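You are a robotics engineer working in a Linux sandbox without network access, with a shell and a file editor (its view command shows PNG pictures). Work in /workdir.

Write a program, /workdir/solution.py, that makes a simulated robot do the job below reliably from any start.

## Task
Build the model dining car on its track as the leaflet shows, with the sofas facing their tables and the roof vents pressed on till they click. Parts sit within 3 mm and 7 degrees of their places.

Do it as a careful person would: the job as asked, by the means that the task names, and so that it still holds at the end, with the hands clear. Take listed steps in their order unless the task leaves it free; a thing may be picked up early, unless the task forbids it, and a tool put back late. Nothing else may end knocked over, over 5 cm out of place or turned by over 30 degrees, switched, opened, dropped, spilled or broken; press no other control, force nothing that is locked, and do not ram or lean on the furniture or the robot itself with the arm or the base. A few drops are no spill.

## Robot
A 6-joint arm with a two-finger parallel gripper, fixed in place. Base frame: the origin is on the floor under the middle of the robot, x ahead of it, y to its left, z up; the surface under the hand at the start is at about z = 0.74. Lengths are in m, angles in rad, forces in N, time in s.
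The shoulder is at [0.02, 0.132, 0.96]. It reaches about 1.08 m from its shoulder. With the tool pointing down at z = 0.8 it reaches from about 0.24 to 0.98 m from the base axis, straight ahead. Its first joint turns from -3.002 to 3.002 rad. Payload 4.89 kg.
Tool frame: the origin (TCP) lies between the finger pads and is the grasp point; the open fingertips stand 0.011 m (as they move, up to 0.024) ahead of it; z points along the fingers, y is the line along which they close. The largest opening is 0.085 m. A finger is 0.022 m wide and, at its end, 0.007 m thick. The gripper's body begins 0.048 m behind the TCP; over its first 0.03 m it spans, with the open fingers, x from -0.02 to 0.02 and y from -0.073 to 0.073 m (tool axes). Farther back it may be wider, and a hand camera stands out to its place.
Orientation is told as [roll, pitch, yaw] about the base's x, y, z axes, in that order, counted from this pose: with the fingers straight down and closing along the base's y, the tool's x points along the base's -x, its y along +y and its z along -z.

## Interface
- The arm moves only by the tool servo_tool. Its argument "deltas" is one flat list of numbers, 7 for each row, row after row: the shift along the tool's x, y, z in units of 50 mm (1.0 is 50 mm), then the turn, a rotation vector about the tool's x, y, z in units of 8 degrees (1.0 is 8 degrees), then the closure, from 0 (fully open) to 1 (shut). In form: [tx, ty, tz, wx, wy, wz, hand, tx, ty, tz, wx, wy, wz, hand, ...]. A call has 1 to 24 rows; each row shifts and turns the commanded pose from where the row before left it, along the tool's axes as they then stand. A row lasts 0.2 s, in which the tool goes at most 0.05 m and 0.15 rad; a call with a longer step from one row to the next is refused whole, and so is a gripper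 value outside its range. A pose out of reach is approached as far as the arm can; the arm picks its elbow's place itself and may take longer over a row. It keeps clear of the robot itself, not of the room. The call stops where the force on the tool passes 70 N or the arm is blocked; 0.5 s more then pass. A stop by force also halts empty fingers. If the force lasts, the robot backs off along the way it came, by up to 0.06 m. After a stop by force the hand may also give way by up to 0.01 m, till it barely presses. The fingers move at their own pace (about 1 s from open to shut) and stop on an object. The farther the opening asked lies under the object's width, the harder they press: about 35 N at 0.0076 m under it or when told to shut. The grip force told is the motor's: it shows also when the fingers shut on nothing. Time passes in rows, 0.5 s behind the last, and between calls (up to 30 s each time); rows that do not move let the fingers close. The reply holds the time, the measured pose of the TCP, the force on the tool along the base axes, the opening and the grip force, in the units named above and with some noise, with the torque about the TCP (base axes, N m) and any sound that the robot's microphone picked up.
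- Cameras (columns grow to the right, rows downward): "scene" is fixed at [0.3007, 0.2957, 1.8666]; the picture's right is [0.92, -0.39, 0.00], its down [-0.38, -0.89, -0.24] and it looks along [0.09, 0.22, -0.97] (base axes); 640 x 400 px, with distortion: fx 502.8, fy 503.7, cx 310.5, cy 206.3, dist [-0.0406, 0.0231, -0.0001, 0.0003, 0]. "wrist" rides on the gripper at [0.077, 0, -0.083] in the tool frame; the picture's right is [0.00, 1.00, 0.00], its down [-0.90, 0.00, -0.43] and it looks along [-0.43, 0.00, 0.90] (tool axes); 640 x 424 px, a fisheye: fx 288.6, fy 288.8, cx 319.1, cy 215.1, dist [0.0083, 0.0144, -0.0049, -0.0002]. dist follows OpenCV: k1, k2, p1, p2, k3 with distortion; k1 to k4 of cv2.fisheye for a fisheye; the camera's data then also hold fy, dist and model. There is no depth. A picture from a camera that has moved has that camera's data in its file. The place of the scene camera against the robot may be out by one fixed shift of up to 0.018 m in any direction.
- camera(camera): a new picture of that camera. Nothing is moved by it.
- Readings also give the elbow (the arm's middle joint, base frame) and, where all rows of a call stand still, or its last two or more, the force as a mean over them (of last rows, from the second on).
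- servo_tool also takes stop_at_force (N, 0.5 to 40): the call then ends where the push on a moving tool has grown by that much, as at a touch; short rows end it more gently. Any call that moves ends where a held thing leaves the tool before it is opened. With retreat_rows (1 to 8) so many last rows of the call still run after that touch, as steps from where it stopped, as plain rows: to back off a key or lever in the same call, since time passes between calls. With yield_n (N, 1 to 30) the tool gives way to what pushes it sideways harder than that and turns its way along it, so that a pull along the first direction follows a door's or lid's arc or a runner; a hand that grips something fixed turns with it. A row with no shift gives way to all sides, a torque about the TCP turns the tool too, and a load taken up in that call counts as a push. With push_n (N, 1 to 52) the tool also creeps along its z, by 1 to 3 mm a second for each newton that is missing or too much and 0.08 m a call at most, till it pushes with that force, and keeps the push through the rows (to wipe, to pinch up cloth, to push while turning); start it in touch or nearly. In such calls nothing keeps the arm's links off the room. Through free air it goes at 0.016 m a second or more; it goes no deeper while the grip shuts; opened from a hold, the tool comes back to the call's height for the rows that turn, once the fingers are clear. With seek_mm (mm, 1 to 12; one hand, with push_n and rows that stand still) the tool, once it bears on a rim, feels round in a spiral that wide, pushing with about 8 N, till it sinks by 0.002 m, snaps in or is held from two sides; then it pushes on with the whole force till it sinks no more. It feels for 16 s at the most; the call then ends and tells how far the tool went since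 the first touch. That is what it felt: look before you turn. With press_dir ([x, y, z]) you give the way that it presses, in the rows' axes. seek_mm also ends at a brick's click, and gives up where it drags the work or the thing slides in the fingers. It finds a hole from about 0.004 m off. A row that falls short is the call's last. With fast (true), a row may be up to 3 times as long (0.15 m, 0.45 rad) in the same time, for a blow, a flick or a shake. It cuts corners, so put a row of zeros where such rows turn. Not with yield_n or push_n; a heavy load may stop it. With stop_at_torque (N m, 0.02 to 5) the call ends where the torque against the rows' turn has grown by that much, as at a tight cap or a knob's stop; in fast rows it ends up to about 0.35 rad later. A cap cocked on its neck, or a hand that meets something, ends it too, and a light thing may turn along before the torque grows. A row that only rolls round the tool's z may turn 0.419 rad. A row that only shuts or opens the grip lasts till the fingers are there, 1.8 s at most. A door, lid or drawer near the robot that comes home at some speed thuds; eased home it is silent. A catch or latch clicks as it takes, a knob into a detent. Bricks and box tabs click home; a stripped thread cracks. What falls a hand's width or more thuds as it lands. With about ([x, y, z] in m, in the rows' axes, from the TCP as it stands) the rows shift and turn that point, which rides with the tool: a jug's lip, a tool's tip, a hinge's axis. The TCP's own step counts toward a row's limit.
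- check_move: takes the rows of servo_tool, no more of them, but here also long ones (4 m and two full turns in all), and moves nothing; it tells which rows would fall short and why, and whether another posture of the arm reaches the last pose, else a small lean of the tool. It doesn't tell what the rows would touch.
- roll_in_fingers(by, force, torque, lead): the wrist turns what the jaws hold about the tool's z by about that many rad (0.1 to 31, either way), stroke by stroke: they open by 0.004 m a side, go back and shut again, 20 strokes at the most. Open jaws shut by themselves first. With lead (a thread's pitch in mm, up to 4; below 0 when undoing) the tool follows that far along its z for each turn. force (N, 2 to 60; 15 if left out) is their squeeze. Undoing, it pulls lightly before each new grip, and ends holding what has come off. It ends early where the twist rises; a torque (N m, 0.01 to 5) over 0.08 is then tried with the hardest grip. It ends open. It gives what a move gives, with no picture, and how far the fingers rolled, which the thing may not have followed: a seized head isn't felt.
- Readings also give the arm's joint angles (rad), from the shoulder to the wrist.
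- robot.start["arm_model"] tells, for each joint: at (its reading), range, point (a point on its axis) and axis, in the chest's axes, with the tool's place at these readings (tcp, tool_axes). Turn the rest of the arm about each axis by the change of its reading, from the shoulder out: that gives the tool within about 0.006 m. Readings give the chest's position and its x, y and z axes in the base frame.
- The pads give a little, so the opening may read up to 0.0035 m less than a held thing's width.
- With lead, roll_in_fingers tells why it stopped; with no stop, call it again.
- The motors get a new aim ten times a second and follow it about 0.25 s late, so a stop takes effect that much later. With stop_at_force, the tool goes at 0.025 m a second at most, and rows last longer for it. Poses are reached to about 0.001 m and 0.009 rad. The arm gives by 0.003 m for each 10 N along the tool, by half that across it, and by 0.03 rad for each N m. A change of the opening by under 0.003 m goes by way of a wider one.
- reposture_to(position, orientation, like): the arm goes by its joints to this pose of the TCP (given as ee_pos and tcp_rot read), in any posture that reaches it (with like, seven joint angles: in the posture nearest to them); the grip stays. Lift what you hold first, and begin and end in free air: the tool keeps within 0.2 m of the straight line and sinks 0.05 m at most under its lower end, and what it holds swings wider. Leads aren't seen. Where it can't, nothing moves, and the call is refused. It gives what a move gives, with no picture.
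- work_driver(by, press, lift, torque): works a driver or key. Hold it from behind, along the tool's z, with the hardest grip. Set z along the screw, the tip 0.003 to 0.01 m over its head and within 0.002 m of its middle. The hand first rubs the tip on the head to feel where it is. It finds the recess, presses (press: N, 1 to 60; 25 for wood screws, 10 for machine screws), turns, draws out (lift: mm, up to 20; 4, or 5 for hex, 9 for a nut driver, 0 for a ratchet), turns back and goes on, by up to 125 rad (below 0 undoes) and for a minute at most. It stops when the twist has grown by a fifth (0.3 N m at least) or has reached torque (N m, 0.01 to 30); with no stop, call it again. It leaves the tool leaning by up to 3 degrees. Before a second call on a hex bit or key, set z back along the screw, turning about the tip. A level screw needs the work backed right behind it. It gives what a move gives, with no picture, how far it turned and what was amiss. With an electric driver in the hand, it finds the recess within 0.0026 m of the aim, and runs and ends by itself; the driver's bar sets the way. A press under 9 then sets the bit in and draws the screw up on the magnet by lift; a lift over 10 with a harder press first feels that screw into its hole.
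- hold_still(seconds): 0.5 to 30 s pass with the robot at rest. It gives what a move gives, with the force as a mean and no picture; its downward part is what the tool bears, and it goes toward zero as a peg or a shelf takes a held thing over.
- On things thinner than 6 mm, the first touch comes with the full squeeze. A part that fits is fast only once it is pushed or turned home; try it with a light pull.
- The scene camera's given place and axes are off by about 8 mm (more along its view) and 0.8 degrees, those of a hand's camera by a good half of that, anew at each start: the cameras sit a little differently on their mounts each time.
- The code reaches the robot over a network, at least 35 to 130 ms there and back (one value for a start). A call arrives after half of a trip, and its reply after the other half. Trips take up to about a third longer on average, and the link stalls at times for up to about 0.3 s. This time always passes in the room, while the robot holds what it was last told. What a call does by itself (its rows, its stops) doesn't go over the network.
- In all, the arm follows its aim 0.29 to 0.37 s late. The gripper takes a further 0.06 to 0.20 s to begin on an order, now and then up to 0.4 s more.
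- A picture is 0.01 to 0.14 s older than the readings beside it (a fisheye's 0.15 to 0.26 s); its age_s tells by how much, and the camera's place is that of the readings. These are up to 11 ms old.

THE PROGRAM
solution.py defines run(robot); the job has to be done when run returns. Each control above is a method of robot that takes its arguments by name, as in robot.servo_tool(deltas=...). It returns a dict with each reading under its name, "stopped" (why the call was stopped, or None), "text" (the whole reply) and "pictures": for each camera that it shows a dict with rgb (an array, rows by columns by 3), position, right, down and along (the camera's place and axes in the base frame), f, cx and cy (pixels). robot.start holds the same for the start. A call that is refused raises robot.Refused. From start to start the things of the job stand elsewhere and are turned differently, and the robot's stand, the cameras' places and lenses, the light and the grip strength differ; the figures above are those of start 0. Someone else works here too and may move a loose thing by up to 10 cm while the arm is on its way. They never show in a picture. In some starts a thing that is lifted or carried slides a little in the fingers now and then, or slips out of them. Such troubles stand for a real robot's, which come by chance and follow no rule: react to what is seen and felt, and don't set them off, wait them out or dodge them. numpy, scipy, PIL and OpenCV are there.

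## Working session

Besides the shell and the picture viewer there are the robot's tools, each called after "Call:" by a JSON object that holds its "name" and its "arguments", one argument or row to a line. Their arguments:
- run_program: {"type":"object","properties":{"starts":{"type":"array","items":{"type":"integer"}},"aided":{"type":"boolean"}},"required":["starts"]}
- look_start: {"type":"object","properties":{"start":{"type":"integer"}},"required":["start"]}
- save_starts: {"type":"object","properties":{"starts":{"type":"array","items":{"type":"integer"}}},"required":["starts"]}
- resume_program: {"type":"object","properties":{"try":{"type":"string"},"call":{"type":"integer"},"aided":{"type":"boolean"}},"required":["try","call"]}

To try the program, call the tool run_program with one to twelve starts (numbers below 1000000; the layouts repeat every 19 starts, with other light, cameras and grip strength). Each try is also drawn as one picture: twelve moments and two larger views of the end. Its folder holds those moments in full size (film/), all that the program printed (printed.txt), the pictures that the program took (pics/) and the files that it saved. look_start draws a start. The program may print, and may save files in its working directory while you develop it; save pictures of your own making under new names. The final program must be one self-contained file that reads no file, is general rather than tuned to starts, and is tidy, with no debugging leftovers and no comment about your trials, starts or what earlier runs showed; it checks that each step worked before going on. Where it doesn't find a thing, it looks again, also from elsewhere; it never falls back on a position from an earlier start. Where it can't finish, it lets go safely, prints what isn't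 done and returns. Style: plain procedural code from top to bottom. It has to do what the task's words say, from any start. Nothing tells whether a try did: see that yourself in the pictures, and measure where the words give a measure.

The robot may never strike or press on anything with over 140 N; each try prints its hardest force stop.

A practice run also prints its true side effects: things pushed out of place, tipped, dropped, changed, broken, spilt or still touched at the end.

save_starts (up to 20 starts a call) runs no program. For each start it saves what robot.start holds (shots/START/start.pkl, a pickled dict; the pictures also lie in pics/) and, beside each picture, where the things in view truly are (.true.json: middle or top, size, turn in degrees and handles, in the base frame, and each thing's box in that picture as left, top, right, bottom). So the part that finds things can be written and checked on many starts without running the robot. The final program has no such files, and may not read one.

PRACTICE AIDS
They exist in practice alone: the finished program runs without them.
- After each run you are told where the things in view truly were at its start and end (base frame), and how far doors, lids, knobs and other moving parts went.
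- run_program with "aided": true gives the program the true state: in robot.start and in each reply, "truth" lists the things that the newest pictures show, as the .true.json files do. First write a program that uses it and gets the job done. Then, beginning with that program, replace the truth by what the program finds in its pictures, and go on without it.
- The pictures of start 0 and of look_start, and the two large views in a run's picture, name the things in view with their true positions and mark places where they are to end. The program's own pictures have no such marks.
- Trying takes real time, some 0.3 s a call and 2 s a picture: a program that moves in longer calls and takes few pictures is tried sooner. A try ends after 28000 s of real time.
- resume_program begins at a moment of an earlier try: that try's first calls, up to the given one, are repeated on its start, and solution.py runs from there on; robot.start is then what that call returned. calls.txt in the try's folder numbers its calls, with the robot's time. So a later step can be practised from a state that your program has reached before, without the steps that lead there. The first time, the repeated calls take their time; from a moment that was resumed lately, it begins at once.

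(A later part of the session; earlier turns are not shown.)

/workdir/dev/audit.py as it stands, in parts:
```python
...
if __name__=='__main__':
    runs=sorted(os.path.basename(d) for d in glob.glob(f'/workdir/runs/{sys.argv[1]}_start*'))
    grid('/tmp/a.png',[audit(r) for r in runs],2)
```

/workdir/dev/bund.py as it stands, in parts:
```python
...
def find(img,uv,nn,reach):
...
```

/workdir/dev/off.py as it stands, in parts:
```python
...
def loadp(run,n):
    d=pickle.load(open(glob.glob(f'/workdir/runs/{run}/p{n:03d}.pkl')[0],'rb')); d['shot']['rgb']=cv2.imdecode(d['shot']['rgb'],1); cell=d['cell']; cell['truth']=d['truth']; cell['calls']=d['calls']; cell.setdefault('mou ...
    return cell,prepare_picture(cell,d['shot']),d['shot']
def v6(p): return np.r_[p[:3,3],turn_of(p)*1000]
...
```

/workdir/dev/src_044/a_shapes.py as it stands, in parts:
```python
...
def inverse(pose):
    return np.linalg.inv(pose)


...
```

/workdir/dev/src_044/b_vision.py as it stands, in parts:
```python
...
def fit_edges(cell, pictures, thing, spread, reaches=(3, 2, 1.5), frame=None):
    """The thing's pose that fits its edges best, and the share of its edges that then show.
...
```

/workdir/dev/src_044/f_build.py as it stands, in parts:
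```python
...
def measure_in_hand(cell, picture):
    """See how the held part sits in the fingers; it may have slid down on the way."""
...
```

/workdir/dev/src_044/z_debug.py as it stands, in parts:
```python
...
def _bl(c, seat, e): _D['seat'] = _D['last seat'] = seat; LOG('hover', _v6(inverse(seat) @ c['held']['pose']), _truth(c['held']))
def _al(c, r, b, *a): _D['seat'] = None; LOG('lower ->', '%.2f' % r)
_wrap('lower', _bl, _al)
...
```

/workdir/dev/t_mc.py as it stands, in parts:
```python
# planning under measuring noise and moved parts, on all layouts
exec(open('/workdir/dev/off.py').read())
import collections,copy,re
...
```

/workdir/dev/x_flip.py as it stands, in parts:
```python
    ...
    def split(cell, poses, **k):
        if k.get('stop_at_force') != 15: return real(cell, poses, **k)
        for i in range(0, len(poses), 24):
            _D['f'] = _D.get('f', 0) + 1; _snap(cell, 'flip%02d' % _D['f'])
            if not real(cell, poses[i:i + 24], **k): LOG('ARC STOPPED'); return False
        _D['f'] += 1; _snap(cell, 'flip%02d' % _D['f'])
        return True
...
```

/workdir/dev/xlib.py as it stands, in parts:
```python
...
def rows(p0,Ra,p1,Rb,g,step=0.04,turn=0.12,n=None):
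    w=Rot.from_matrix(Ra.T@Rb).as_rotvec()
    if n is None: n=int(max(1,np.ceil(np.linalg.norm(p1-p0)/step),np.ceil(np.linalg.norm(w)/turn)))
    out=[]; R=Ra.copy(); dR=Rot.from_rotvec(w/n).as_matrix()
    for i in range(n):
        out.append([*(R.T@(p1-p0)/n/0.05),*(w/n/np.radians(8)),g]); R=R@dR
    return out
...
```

```bash
cd /workdir; sed -i "s/runs=sorted(os.path.basename(d) for d in glob.glob(f'\/workdir\/runs\/{sys.argv\[1\]}_start\*'))/runs=sorted(os.path.basename(d) for d in glob.glob(f'\/workdir\/runs\/{sys.argv[1]}_start*') if d[-4:] not in sys.argv[2:])/" dev/audit.py; OMP_NUM_THREADS=1 python dev/audit.py 045 1027; grep -l SLID runs/0[2-4]*/log.txt | while read f; do awk -v f=$f '/===== step/{k=$6} /SLID/{print f, k, $0}' $f; done | sed 's/runs.//; s/.log.txt//; s/\[[0-9]* [0-9]*s\] in hand//' | cut -c1-170
```

```text
045_start1024 views 2 max mm 1.8 max deg 0.8 min quality 0.48 f:0.6 c:0.7 t:0.9 t:0.5 s:0.9 s:1.8 s:1.1 s:0.7 e:0.3 e:0.8 w:0.7 w:0.5
045_start1025 views 2 max mm 1.8 max deg 2.2 min quality 0.44 f:0.4 c:0.9 t:0.9 t:1.1 s:1.0 s:1.0 s:0.6 s:1.8 e:1.2 e:0.5 w:0.8 w:0.9
045_start1026 views 2 max mm 1.4 max deg 0.9 min quality 0.58 f:0.6 c:1.0 t:0.5 t:0.7 s:0.1 s:0.7 s:0.7 s:1.4 e:0.4 e:0.4 w:0.8 w:0.7
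045_start1028 views 2 max mm 1.8 max deg 2.1 min quality 0.61 f:0.5 c:0.3 t:1.1 t:1.4 s:0.5 s:0.9 s:0.9 s:1.5 e:0.5 e:1.8 w:0.5 w:1.3
045_start1029 views 2 max mm 1.5 max deg 1.5 min quality 0.41 f:0.5 c:0.7 t:0.6 t:1.5 s:0.7 s:0.7 s:0.2 s:1.1 e:0.9 e:1.3 w:0.7 w:0.8
045_start1030 views 2 max mm 2.2 max deg 3.3 min quality 0.49 f:1.1 c:1.7 t:1.9 t:1.7 s:1.8 s:2.0 s:2.2 s:1.6 e:1.5 e:1.7 w:1.3 w:1.2
045_start1031 views 2 max mm 1.8 max deg 0.9 min quality 0.54 f:0.7 c:1.0 t:0.5 t:0.6 s:1.3 s:1.8 s:1.1 s:1.4 e:1.0 e:1.6 w:1.4 w:1.3
045_start1032 views 2 max mm 2.0 max deg 1.2 min quality 0.52 f:0.6 c:1.0 t:1.0 t:1.1 s:2.0 s:1.1 s:0.6 s:0.3 e:1.1 e:1.1 w:1.4 w:1.2
045_start1033 views 2 max mm 1.4 max deg 1.6 min quality 0.50 f:0.7 c:1.3 t:0.7 t:0.9 s:0.4 s:0.7 s:0.7 s:1.4 e:0.5 e:0.9 w:1.2 w:0.9
045_start1034 views 2 max mm 2.6 max deg 2.2 min quality 0.50 f:1.2 c:2.3 t:1.4 t:1.6 s:0.4 s:0.2 s:2.3 s:2.6 e:1.1 e:2.1 w:0.7 w:1.1
045_start1035 views 2 max mm 1.6 max deg 1.2 min quality 0.58 f:0.9 c:1.4 t:1.4 t:1.0 s:0.3 s:1.0 s:0.6 s:1.6 e:1.5 e:1.1 w:0.8 w:1.4
020_start12 vent  p087 [ 0.08  0.08  4.74 -0.05  1.54 -0.  ] gap 16.8 SLID TRUE d [198.03 104.52 133.8 ] tilt 0
020_start18 table  p031 [ -0.29   0.25   2.01  -0.09 -10.72   0.08] gap 35.3 SLID TRUE d [0.39 0.07 0.03] tilt 0
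020_start4 vent  p098 [-0.31 -0.    1.85 -0.   -7.93  0.  ] gap 17.1 SLID TRUE d [-275.76   -1.88   16.74] tilt 0
020_start6 floor  p027 [-0.14  0.3   3.43 -0.19 -0.34  0.79] gap 58.2 SLID TRUE d [-0.09 -0.04  0.75] tilt 0
020_start6 end  p065 [  0.2    0.38   5.28  -0.19 -32.65  -0.76] gap 58.0 SLID TRUE d [ 0.76 -0.78 -0.14] tilt 2
020_start8 bogie  p020 [-0.28  0.23  5.17 -0.1   0.01  0.25] gap 45.8 SLID TRUE d [-0.49  0.47  2.38] tilt 0
024_start20 table  p045 [ 0.05  0.13  4.52 -0.07 -2.78 -0.08] gap 36.0 SLID TRUE d [1.12 0.19 0.49] tilt 0
024_start20 sofa  p057 [-0.02 -0.02  3.82  0.03  0.72 -0.1 ] gap 36.0 SLID TRUE d [1.28 0.01 0.36] tilt 1
024_start24 sofa  p062 [-0.02  0.11  2.95 -0.09 -6.61  0.1 ] gap 36.2 SLID TRUE d [ 1.57 -0.79  0.01] tilt 1
024_start28 table  p050 [-0.33  0.17  3.15 -0.08 -2.97  0.08] gap 35.7 SLID TRUE d [ 0.9   0.62 -0.8 ] tilt 0
024_start28 end  p070 [  0.19   0.35   5.8   -0.13 -26.44   0.14] gap 58.1 SLID TRUE d [ 0.18 -0.7   0.23] tilt 2
024_start37 table  p043 [-0.32  0.22  2.17 -0.09 -3.28  0.09] gap 35.5 SLID TRUE d [ 0.24 -1.03  0.17] tilt 0
025_start41 sofa  p049 [-0.31  0.15  4.32 -0.1  -5.85  0.1 ] gap 36.1 SLID TRUE d [ 0.41 -0.8   0.26] tilt 1
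025_start43 floor  p028 [ 0.08  0.27  1.94 -0.37 -0.39 -1.98] gap 57.9 SLID TRUE d [-0.35 -0.62  0.47] tilt 1
025_start44 sofa  p060 [-0.1   0.18  2.08 -0.04 -6.44 -0.03] gap 35.8 SLID TRUE d [-0.69 -0.23  0.62] tilt 0
025_start46 table  p036 [-0.36  0.33  1.25 -0.14 -4.3  -0.02] gap 35.5 SLID TRUE d [-1.08 -0.45  0.57] tilt 0
025_start46 sofa  p044 [-0.    0.03  3.6   0.    1.59 -0.1 ] gap 35.9 SLID TRUE d [-1.05 -0.09  1.05] tilt 1
025_start46 end  p070 [ -0.39   0.31   6.85  -0.27 -32.11   0.68] gap 57.8 SLID TRUE d [-0.75  0.06 -0.25] tilt 2
031_start53 floor  p033 [ 0.12  0.17  1.98  0.02 -2.1   0.22] gap 58.2 SLID TRUE d [-0.61  0.49  0.94] tilt 0
031_start55 bogie  p018 [-0.63  0.07  6.05 -0.04  1.42  0.55] gap 46.2 SLID TRUE d [-0.72 -0.88  2.6 ] tilt 0
031_start56 table  p056 [-0.3  -0.24  1.79  0.1  -5.19  0.02] gap 35.6 SLID TRUE d [-0.51 -0.01  1.31] tilt 0
031_start56 end  p098 [  0.41   0.19   5.69  -0.41 -34.86   0.6 ] gap 57.8 SLID TRUE d [ 0.6  -0.02 -0.5 ] tilt 2
031_start59 floor  p038 [-0.13  0.13  3.19 -0.2   0.98  0.14] gap 57.9 SLID TRUE d [-0.05  0.26  0.19] tilt 0
031_start59 sofa  p096 [-0.19  0.02  2.44  0.06 -0.78 -0.3 ] gap 36.0 SLID TRUE d [-0.2  -0.86  0.2 ] tilt 1
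031_start69 bogie  p019 [-0.19  0.12  3.5  -0.05 -4.32  0.16] gap 46.1 SLID TRUE d [ 0.62 -0.46  2.39] tilt 0
031_start69 sofa  p063 [-0.19  0.1   4.55 -0.09 -2.82  0.16] gap 36.0 SLID TRUE d [ 0.9   0.26 -0.57] tilt 1
031_start69 sofa  p071 [-0.23  0.11  4.57 -0.08 -3.96  0.04] gap 36.0 SLID TRUE d [-0.05 -0.56  0.22] tilt 1
032_start72 sofa  p060 [-0.09  0.23  4.44 -0.12  1.88  0.02] gap 36.2 SLID TRUE d [ 0.55  0.17 -0.  ] tilt 1
032_start73 counter  p046 [-0.25  0.14  5.08  0.06 -6.55 -0.15] gap 35.7 SLID TRUE d [ 0.87 -0.08 -0.14] tilt 1
032_start74 sofa  p058 [-0.04  0.08  2.56 -0.04  3.23  0.02] gap 36.1 SLID TRUE d [-0.43 -0.19  0.3 ] tilt 0
032_start75 sofa  p084 [-0.21 -0.01  4.49  0.02  0.8  -0.11] gap 36.3 SLID TRUE d [0.77 0.07 0.17] tilt 1
032_start75 roof  p152 [-0.13 -0.06  2.3   0.04 -2.14  0.75] gap 58.1 SLID TRUE d [-0.1  -0.39  0.17] tilt 0
032_start76 table  p107 [-0.06  0.04  3.38  0.02  3.12 -0.12] gap 35.4 SLID TRUE d [ 0.88 -0.09 -0.06] tilt 0
032_start76 table  p150 [-0.03  0.09  1.8  -0.01  3.46 -0.04] gap 35.9 SLID TRUE d [0.63 1.2  0.51] tilt 0
032_start79 sofa  p050 [-0.13  0.03  2.79  0.02 -0.7  -0.13] gap 36.0 SLID TRUE d [-0.17 -0.62  1.21] tilt 1
032_start79 sofa  p064 [-0.08  0.05  1.31 -0.05  0.1   0.05] gap 35.9 SLID TRUE d [0.14 0.   0.62] tilt 0
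032_start79 sofa  p081 [-0.28  0.14  4.1  -0.01 -5.09 -0.19] gap 35.8 SLID TRUE d [ 0.3   0.63 -0.08] tilt 1
036_start102 bogie  p015 [-0.18  0.1   2.53 -0.04 -1.64  0.11] gap 46.1 SLID TRUE d [ 0.18 -0.68  2.19] tilt 0
036_start104 sofa  p059 [ 0.06  0.11  1.85 -0.05  4.42  0.09] gap 36.0 SLID TRUE d [ 0.73 -1.2   0.44] tilt 0
036_start104 end  p080 [  0.11   0.43   4.41  -0.4  -30.45  -0.37] gap 58.1 SLID TRUE d [-0.34 -0.48  0.32] tilt 2
036_start106 bogie  p024 [-0.49  0.24  5.21 -0.11 10.74  0.46] gap 45.8 SLID TRUE d [-0.76  0.49  2.04] tilt 1
036_start106 floor  p029 [ 0.09 -0.05  4.76  0.03 -0.09  0.3 ] gap 57.9 SLID TRUE d [ 0.25 -0.55  0.07] tilt 0
036_start106 table  p041 [-0.16  0.17  3.   -0.07 -0.69 -0.08] gap 35.4 SLID TRUE d [-0.2   0.2   0.49] tilt 0
036_start85 sofa  p048 [-0.07  0.04  2.76  0.06  1.11 -0.32] gap 36.0 SLID TRUE d [1.13 0.46 0.42] tilt 1
036_start97 sofa  p043 [-0.1   0.11  2.98 -0.01  0.94 -0.16] gap 35.9 SLID TRUE d [0.44 0.47 0.08] tilt 1
036_start99 counter  p027 [-0.12  0.31  2.25  0.06 -4.68 -0.25] gap 35.9 SLID TRUE d [-0.86 -0.16  0.73] tilt 1
039_start110 floor  p040 [-0.15  0.27  4.11 -0.2   0.33  0.91] gap 58.0 SLID TRUE d [-0.56 -0.32 -0.24] tilt 0
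039_start112 end  p099 [  0.35   0.31   4.63  -0.34 -34.47  -0.08] gap 57.8 SLID TRUE d [-0.2  -0.66 -0.4 ] tilt 2
039_start114 table  p052 [-0.03  0.26  1.76 -0.14 -3.97  0.22] gap 35.8 SLID TRUE d [ 1.14 -0.82  0.43] tilt 0
039_start115 bogie  p015 [-0.23  0.21  3.29 -0.11 -1.    0.51] gap 46.0 SLID TRUE d [-0.38 -0.13  2.6 ] tilt 0
039_start115 counter  p032 [-0.17  0.32  1.38  0.03 -6.61 -0.07] gap 35.9 SLID TRUE d [ 1.08 -0.62  0.99] tilt 0
040_start117 end  p081 [  0.38   0.14  10.29  -0.36 -45.23  -0.21] gap 57.9 SLID TRUE d [ 1.03 -0.78  0.09] tilt 3
040_start125 sofa  p079 [-0.13  0.01  4.23  0.01 -0.93 -0.  ] gap 36.1 SLID TRUE d [-0.6  -0.2  -0.74] tilt 1
040_start131 end  p099 [  0.37   0.49   2.67  -0.57 -19.08   0.26] gap 57.8 SLID TRUE d [-0.72 -0.09 -0.05] tilt 1
041_start138 vent  p114 [ 0.22  0.09  9.72 -0.07  6.29 -0.  ] gap 17.0 SLID TRUE d [ 5.88  0.16 -9.74] tilt 1
041_start140 bogie  p015 [-0.16  0.16  6.76 -0.07 -7.74  0.24] gap 46.0 SLID TRUE d [-0.49  0.03  2.77] tilt 0
041_start140 sofa  p067 [-0.19  0.13  1.03 -0.06 -0.6  -0.01] gap 35.9 SLID TRUE d [ 0.63  0.98 -0.43] tilt 0
042_start144 bogie  p019 [-0.22  0.06  3.23 -0.02 -5.03  0.3 ] gap 45.8 SLID TRUE d [ 0.37 -0.66  2.23] tilt 1
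042_start146 sofa  p052 [ 0.02  0.03  3.13  0.03 -1.31 -0.18] gap 36.3 SLID TRUE d [ 0.95 -0.34  0.22] tilt 1
042_start147 sofa  p083 [-0.05  0.04  2.97 -0.02  2.04  0.04] gap 36.0 SLID TRUE d [ 1.07 -0.56 -0.1 ] tilt 0
042_start148 bogie  p016 [-0.38  0.15  2.82 -0.06 17.12  0.31] gap 45.9 SLID TRUE d [-0.06 -0.78  3.18] tilt 4
042_start152 vent  p128 [-0.12 -0.07  5.1   0.05 -3.56 -0.01] gap 16.7 SLID TRUE d [-274.97    0.7    14.05] tilt 0
042_start157 end  p077 [  0.15   0.32   4.78  -0.09 -33.36  -0.32] gap 58.2 SLID TRUE d [ 0.92  0.43 -0.36] tilt 2
043_start147 bogie  p020 [ 0.05  0.07  2.81  0.   -9.71  0.02] gap 46.1 SLID TRUE d [ 0.07 -0.44  2.35] tilt 1
043_start162 counter  p037 [-0.37  0.02  4.95  0.02 -7.52 -0.04] gap 36.0 SLID TRUE d [ 0.58  0.26 -0.54] tilt 0
043_start162 end  p070 [  0.45   0.19   6.19  -0.38 -38.31   0.34] gap 57.9 SLID TRUE d [ 0.21 -0.84  0.15] tilt 3
043_start162 vent  p113 [-0.05  0.06  3.58 -0.04 -1.34 -0.  ] gap 16.6 SLID TRUE d [0.3  0.05 0.47] tilt 5
044_start159 sofa  p062 [ -0.14   0.08   4.38  -0.07 -10.06   0.16] gap 36.2 SLID TRUE d [0.78 0.48 0.19] tilt 1
044_start159 sofa  p075 [ -0.16   0.12   2.02  -0.03 -10.51  -0.04] gap 36.0 SLID TRUE d [-0.67  0.28  0.43] tilt 1
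044_start168 counter  p045 [ -0.29  -0.03   4.6   -0.08 -10.56   0.04] gap 36.3 SLID TRUE d [ 0.58  0.15 -1.16] tilt 1
044_start170 sofa  p058 [-0.17  0.05  1.66  0.01 -3.45 -0.07] gap 35.9 SLID TRUE d [ 0.02 -0.82  0.2 ] tilt 0
```

View /tmp/a.png

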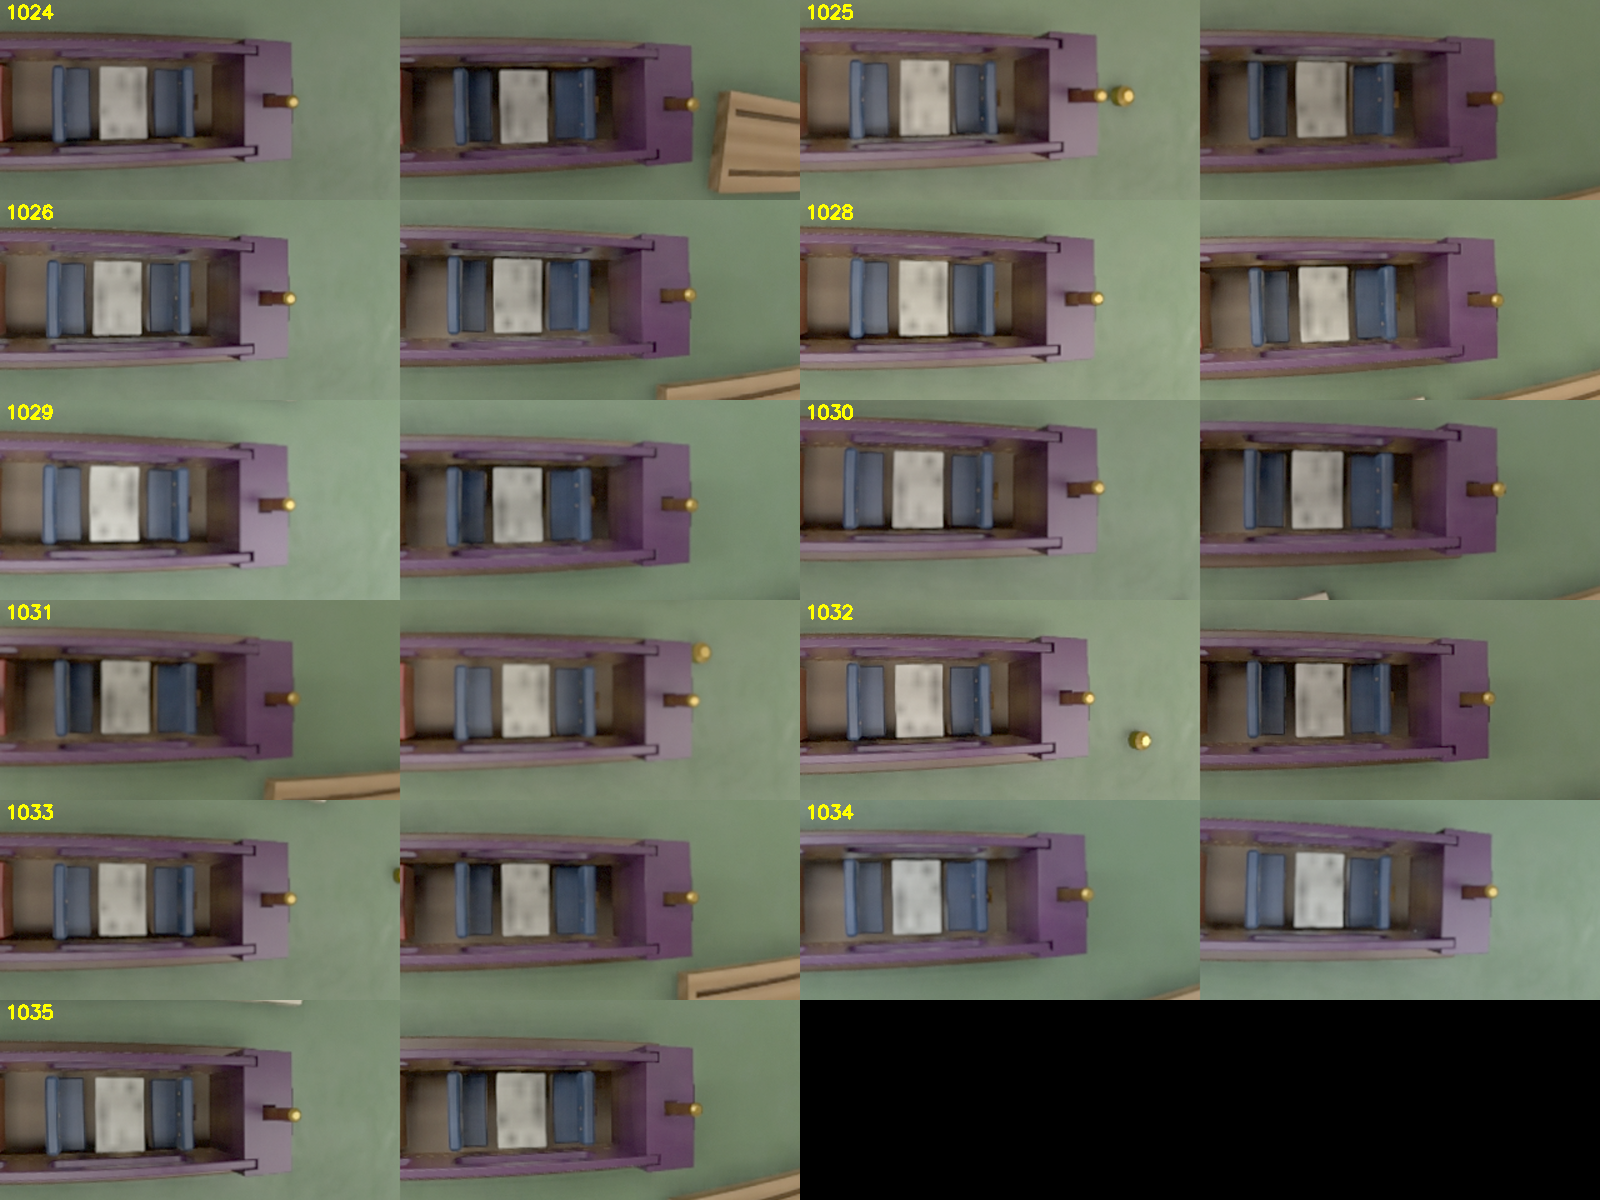

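```bash
cd /workdir; cat > /tmp/m2.py <<'E'
exec(open('/workdir/dev/off.py').read())
import re
part=int(sys.argv[1]); rows=[]
for f in sorted(glob.glob('/workdir/runs/03[1-9]*/log.txt')+glob.glob('/workdir/runs/04*/log.txt')):
    k=None; L=open(f).read().split('\n'); run=f.split('/')[-2]; first=False
    for i,l in enumerate(L):
        if '===== step' in l: k=l.split()[5]
        if ' pick p' in l: first=True
        m=re.search(r'in hand p(\d+)',l)
        if m and k=='end' and first:
            first=False; low=[]
            for x in L[i:]:
                if 'lower ->' in x: low.append(x.split()[-1])
                if '=====' in x or 'MISHAP' in x: break
            rows.append((run,int(m.group(1)),'SLID' in l,l[l.find('TRUE'):],low))
sel=[r for r in rows if r[2]]+[r for r in rows if not r[2]][::4]
for run,n,slid,tr,low in sel[part::2]:
    try: cell,p,_=loadp(run,n)
    except Exception as e: continue
    h=cell['held']; b=h['in hand']; tool=p['tool']; side=b[0,0]
    measure_in_hand(cell,p); cur=h['in hand']
    out=[]
    for sp in ((1.5,.3,1,.001,.05,.002),):
        h['pose']=tool@cur; pose,q=fit_edges(cell,[p],h,sp,(4,3,2,1.5),tool); d=inverse(tool)@pose
        out.append('%s foot %.2f q %.2f'%(v6(d@inverse(b))[[0,2,4]].round(1),(d-cur)[0,3],q))
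    print('SLID' if slid else '    ','%+d'%round(side),run,n,'cur',v6(cur@inverse(b))[[0,2,4]].round(1),'free',*out,tr,low)
E
export OMP_NUM_THREADS=1; (timeout 100 python /tmp/m2.py 0 > /tmp/o0 & timeout 100 python /tmp/m2.py 1 > /tmp/o1; wait); sort /tmp/o0 /tmp/o1 | sed 's/  */ /g' | cut -c1-170
```

```text
 +1 031_start71 75 cur [-0.1 0. -1.3] free [-0.4 0.4 -1.6] foot -0.22 q 0.77 TRUE d [-0.62 0.33 0.2 ] tilt 0 ['0.07']
 +1 032_start74 97 cur [ 0.3 0.1 -1.4] free [ 0.2 0.5 -8.7] foot -0.50 q 0.71 TRUE d [0.5 0.71 0.24] tilt 0 ['-0.03']
 +1 034_start87 80 cur [ 0.3 0. -0.4] free [ 0.1 0.3 -0.4] foot -0.17 q 0.79 TRUE d [-1.11 -1.09 -0.05] tilt 0 ['0.07']
 +1 039_start115 74 cur [ 0.1 0. -1.6] free [-0.2 0.4 -2.9] foot -0.34 q 0.75 TRUE d [-1.03 0.18 0.59] tilt 0 ['71.96', '0.13']
 +1 041_start136 103 cur [-0.1 0. -0.7] free [-0.5 0.5 3.6] foot -0.20 q 0.86 TRUE d [-0.63 0.31 0.84] tilt 0 ['-0.02']
 +1 042_start144 104 cur [ 0.4 0. -1.2] free [ 0.4 0.2 -5.2] foot -0.14 q 0.79 TRUE d [-0.11 0.23 0.54] tilt 0 ['-0.03']
 +1 043_start163 83 cur [ 0. 0. -1.3] free [-0.2 0.3 -3.6] foot -0.32 q 0.74 TRUE d [-0.64 0.51 0.81] tilt 0 ['-0.13']
 -1 031_start53 86 cur [-0.2 -0. 0.4] free [-0.3 0. 1.5] foot 0.02 q 0.82 TRUE d [-0.68 1.1 0.79] tilt 0 ['0.10']
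 -1 031_start56 93 cur [ 0.6 0. -1.5] free [ 0.8 0.4 -11. ] foot -0.30 q 0.64 TRUE d [0.58 0.04 0.26] tilt 0 ['28.98', '-0.06']
 -1 031_start59 118 cur [-0.1 0. -3.1] free [-0.2 0.3 -4.9] foot -0.21 q 0.78 TRUE d [ 0.37 -0.61 0.37] tilt 0 ['71.87', '-0.16']
 -1 031_start62 79 cur [-0.1 0. -1.7] free [-0.1 0.1 -2.3] foot -0.08 q 0.85 TRUE d [0.5 0.2 0.6] tilt 0 ['0.28']
 -1 032_start79 94 cur [-0.4 0. -0.9] free [-0.5 0.1 -0.6] foot -0.05 q 0.76 TRUE d [ 0.06 0.41 -0.31] tilt 0 ['-0.11']
 -1 032_start82 91 cur [-0.2 0. -2.7] free [-0.4 0.3 -3.4] foot -0.17 q 0.82 TRUE d [-0.4 -0.09 0.33] tilt 0 ['-0.01']
 -1 034_start84 70 cur [-0.2 0. -3.2] free [-0.5 0.5 -3.2] foot -0.27 q 0.71 TRUE d [ 0.53 -0.91 0.07] tilt 0 ['0.16']
 -1 036_start101 64 cur [-0.2 0. -2.8] free [-0.3 0.2 -4.6] foot -0.17 q 0.77 TRUE d [ 0.09 -0.55 0.75] tilt 0 ['-0.03']
 -1 036_start105 63 cur [ 0.1 0. -1.1] free [ 0.1 0. -4.6] foot -0.17 q 0.83 TRUE d [-1.1 -0.31 0.52] tilt 0 ['-0.01']
 -1 036_start85 69 cur [-0.2 0. -1.9] free [-0.4 0.4 -2.7] foot -0.24 q 0.78 TRUE d [ 0.69 -0.37 0.28] tilt 0 ['-0.13']
 -1 036_start97 70 cur [ 0.4 0. -2.5] free [ 0.2 0.4 -3.4] foot -0.26 q 0.82 TRUE d [0.08 0.55 0.45] tilt 0 ['0.08']
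 -1 036_start99 56 cur [-0.4 0. -1.9] free [ 0.2 0. -18.1] foot -0.26 q 0.62 TRUE d [0.73 0.55 0.09] tilt 0 ['-0.21']
 -1 039_start105 71 cur [0.1 0. 1.2] free [ 0.6 -0.1 -12.2] foot -0.13 q 0.66 TRUE d [0.99 0.08 0.27] tilt 0 ['0.10']
 -1 039_start108 101 cur [-0.2 0. -0.9] free [-0.2 0.1 -4.9] foot -0.15 q 0.67 TRUE d [ 0.45 -0.13 -0.06] tilt 0 ['-0.01']
 -1 039_start111 80 cur [ 0.1 0. -1. ] free [ 0.6 -0.1 -11.9] foot -0.13 q 0.71 TRUE d [-0.21 -0.34 0.2 ] tilt 0 ['-0.01']
 -1 039_start113 85 cur [-0.4 0. -0.8] free [ -0.2 0.6 -14. ] foot -0.40 q 0.70 TRUE d [-0.23 -0.14 0.41] tilt 0 ['0.18']
 -1 040_start110 82 cur [ 0.2 0. -1.6] free [-0.1 0.6 0.4] foot -0.23 q 0.80 TRUE d [ 0.45 -0.6 0.27] tilt 0 ['0.16']
 -1 040_start119 82 cur [-0.3 0. -1.9] free [-0.6 0.6 -2.4] foot -0.32 q 0.73 TRUE d [ 0.6 -0.55 0.57] tilt 0 ['-0.13']
 -1 040_start125 87 cur [-0.1 0. -1.2] free [ 0.2 -0.1 -10.2] foot -0.16 q 0.64 TRUE d [ 1.1 -0.49 0.34] tilt 0 ['-0.11']
 -1 040_start133 86 cur [ 0.1 0. -0.8] free [ 0.1 0.2 -3.1] foot -0.15 q 0.66 TRUE d [-0.19 -1.03 0.7 ] tilt 0 ['0.17']
 -1 041_start120 105 cur [ 0.2 0. -0.9] free [ 0.4 0.2 -10.4] foot -0.26 q 0.70 TRUE d [ 1.25 -0.33 -0.11] tilt 0 ['0.07']
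 -1 041_start129 115 cur [ 0.9 0.1 -2.4] free [ 0.7 0.4 -3.8] foot -0.25 q 0.71 TRUE d [0.98 0.12 0.51] tilt 0 ['0.05']
 -1 041_start138 92 cur [ 0.5 0. -0.3] free [ 0.7 0.2 -8.7] foot -0.20 q 0.66 TRUE d [-0.15 -0.82 0.33] tilt 0 ['-0.02']
 -1 041_start140 84 cur [-0.1 0. -1.5] free [-0.1 0.1 -2.6] foot -0.06 q 0.77 TRUE d [ 1. -0.85 -0.19] tilt 0 ['-0.21']
 -1 041_start142 78 cur [ 0.3 0. -0.8] free [ 0.4 -0. -5.8] foot -0.10 q 0.64 TRUE d [ 1.1 -0.74 -0.68] tilt 0 ['-0.19']
 -1 042_start146 72 cur [-0.3 0. -1.5] free [-0.7 0.5 1.5] foot -0.23 q 0.81 TRUE d [-0.8 0.61 0.04] tilt 0 ['-0.03']
 -1 042_start148 87 cur [-0.2 0. -2.4] free [-0.2 0.1 -4.2] foot -0.13 q 0.78 TRUE d [-0.82 0.02 0.62] tilt 0 ['0.19']
 -1 042_start150 72 cur [-0.3 -0. 0.1] free [-0.4 0. 0.6] foot 0.00 q 0.81 TRUE d [ 1.01 -0.95 0.37] tilt 0 ['0.10']
 -1 042_start152 96 cur [-0.1 0.1 -3. ] free [-0.3 0.4 -2.8] foot -0.22 q 0.82 TRUE d [-0.58 0.2 0.28] tilt 0 ['-0.05']
 -1 042_start154 94 cur [-0.1 0. 0.2] free [-0.1 0. 1.1] foot 0.01 q 0.71 TRUE d [ 0.56 -0.14 1.19] tilt 0 ['-0.10']
 -1 043_start147 77 cur [ 0.2 0. -1.6] free [ 0.4 0. -8.3] foot -0.17 q 0.69 TRUE d [ 0.35 -0.36 0.84] tilt 0 ['0.19']
 -1 043_start158 66 cur [-0.3 0. -1.5] free [-0.4 0.2 -3.9] foot -0.17 q 0.64 TRUE d [-0.85 -0.44 0.68] tilt 0 ['-0.01']
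 -1 043_start161 71 cur [ 0. 0. -2.5] free [ 0.1 0.4 -11.2] foot -0.33 q 0.63 TRUE d [-0.77 0.08 0.13] tilt 0 ['-0.03']
 -1 043_start165 69 cur [ 0.1 0. -2.5] free [-0.1 0.4 -2.2] foot -0.20 q 0.84 TRUE d [-0.93 -0.08 0.14] tilt 0 ['-0.02']
 -1 044_start159 83 cur [ 0.2 0. -3.7] free [ 0.1 0.4 -8.4] foot -0.32 q 0.80 TRUE d [-1.1 -0.21 -0.17] tilt 0 ['-0.05']
 -1 044_start161 77 cur [-0.1 0. -2.9] free [-0.3 0.3 -3.9] foot -0.18 q 0.75 TRUE d [ 0.47 -0.08 0.82] tilt 0 ['-0.03']
 -1 044_start167 80 cur [ 0.2 0. -2.6] free [-0.1 0.4 -4.8] foot -0.33 q 0.73 TRUE d [0.38 0.62 0.94] tilt 0 ['0.06']
 -1 044_start169 82 cur [ 0.1 0. -2.4] free [-0. 0.3 -3.3] foot -0.16 q 0.78 TRUE d [0.98 0.05 0.94] tilt 0 ['0.17']
 -1 044_start171 66 cur [-0.2 0. -1.6] free [-0.1 -0. -4.2] foot -0.09 q 0.82 TRUE d [ 1.11 -0.25 0.62] tilt 0 ['0.19']
SLID -1 031_start56 98 cur [ 0.4 5.7 -34.9] free [ 0.7 5.5 -42.7] foot -0.13 q 0.77 TRUE d [ 0.6 -0.02 -0.5 ] tilt 2 ['-0.68']
SLID -1 036_start104 80 cur [ 0.1 4.4 -30.4] free [ 0.3 4.2 -33.5] foot 0.00 q 0.77 TRUE d [-0.34 -0.48 0.32] tilt 2 ['-0.30']
SLID -1 039_start112 99 cur [ 0.3 4.6 -34.5] free [ 0.5 4.5 -38.6] foot -0.02 q 0.80 TRUE d [-0.2 -0.66 -0.4 ] tilt 2 ['-0.42']
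SLID -1 040_start117 81 cur [ 0.4 10.3 -45.2] free [ 0.7 10. -53.7] foot -0.14 q 0.81 TRUE d [ 1.03 -0.78 0.09] tilt 3 ['-0.44']
SLID -1 040_start131 99 cur [ 0.4 2.7 -19.1] free [ 0.5 2.5 -21. ] foot -0.00 q 0.81 TRUE d [-0.72 -0.09 -0.05] tilt 1 ['72.73', '71.75', '17.86', '72.06', '72.08', '-0.0
SLID -1 042_start157 77 cur [ 0.2 4.8 -33.4] free [ 0.6 4.7 -44.6] foot -0.15 q 0.65 TRUE d [ 0.92 0.43 -0.36] tilt 2 ['-0.88']
SLID -1 043_start162 70 cur [ 0.4 6.2 -38.3] free [ 0.8 5.9 -45.7] foot -0.06 q 0.83 TRUE d [ 0.21 -0.84 0.15] tilt 3 ['-0.77']
```

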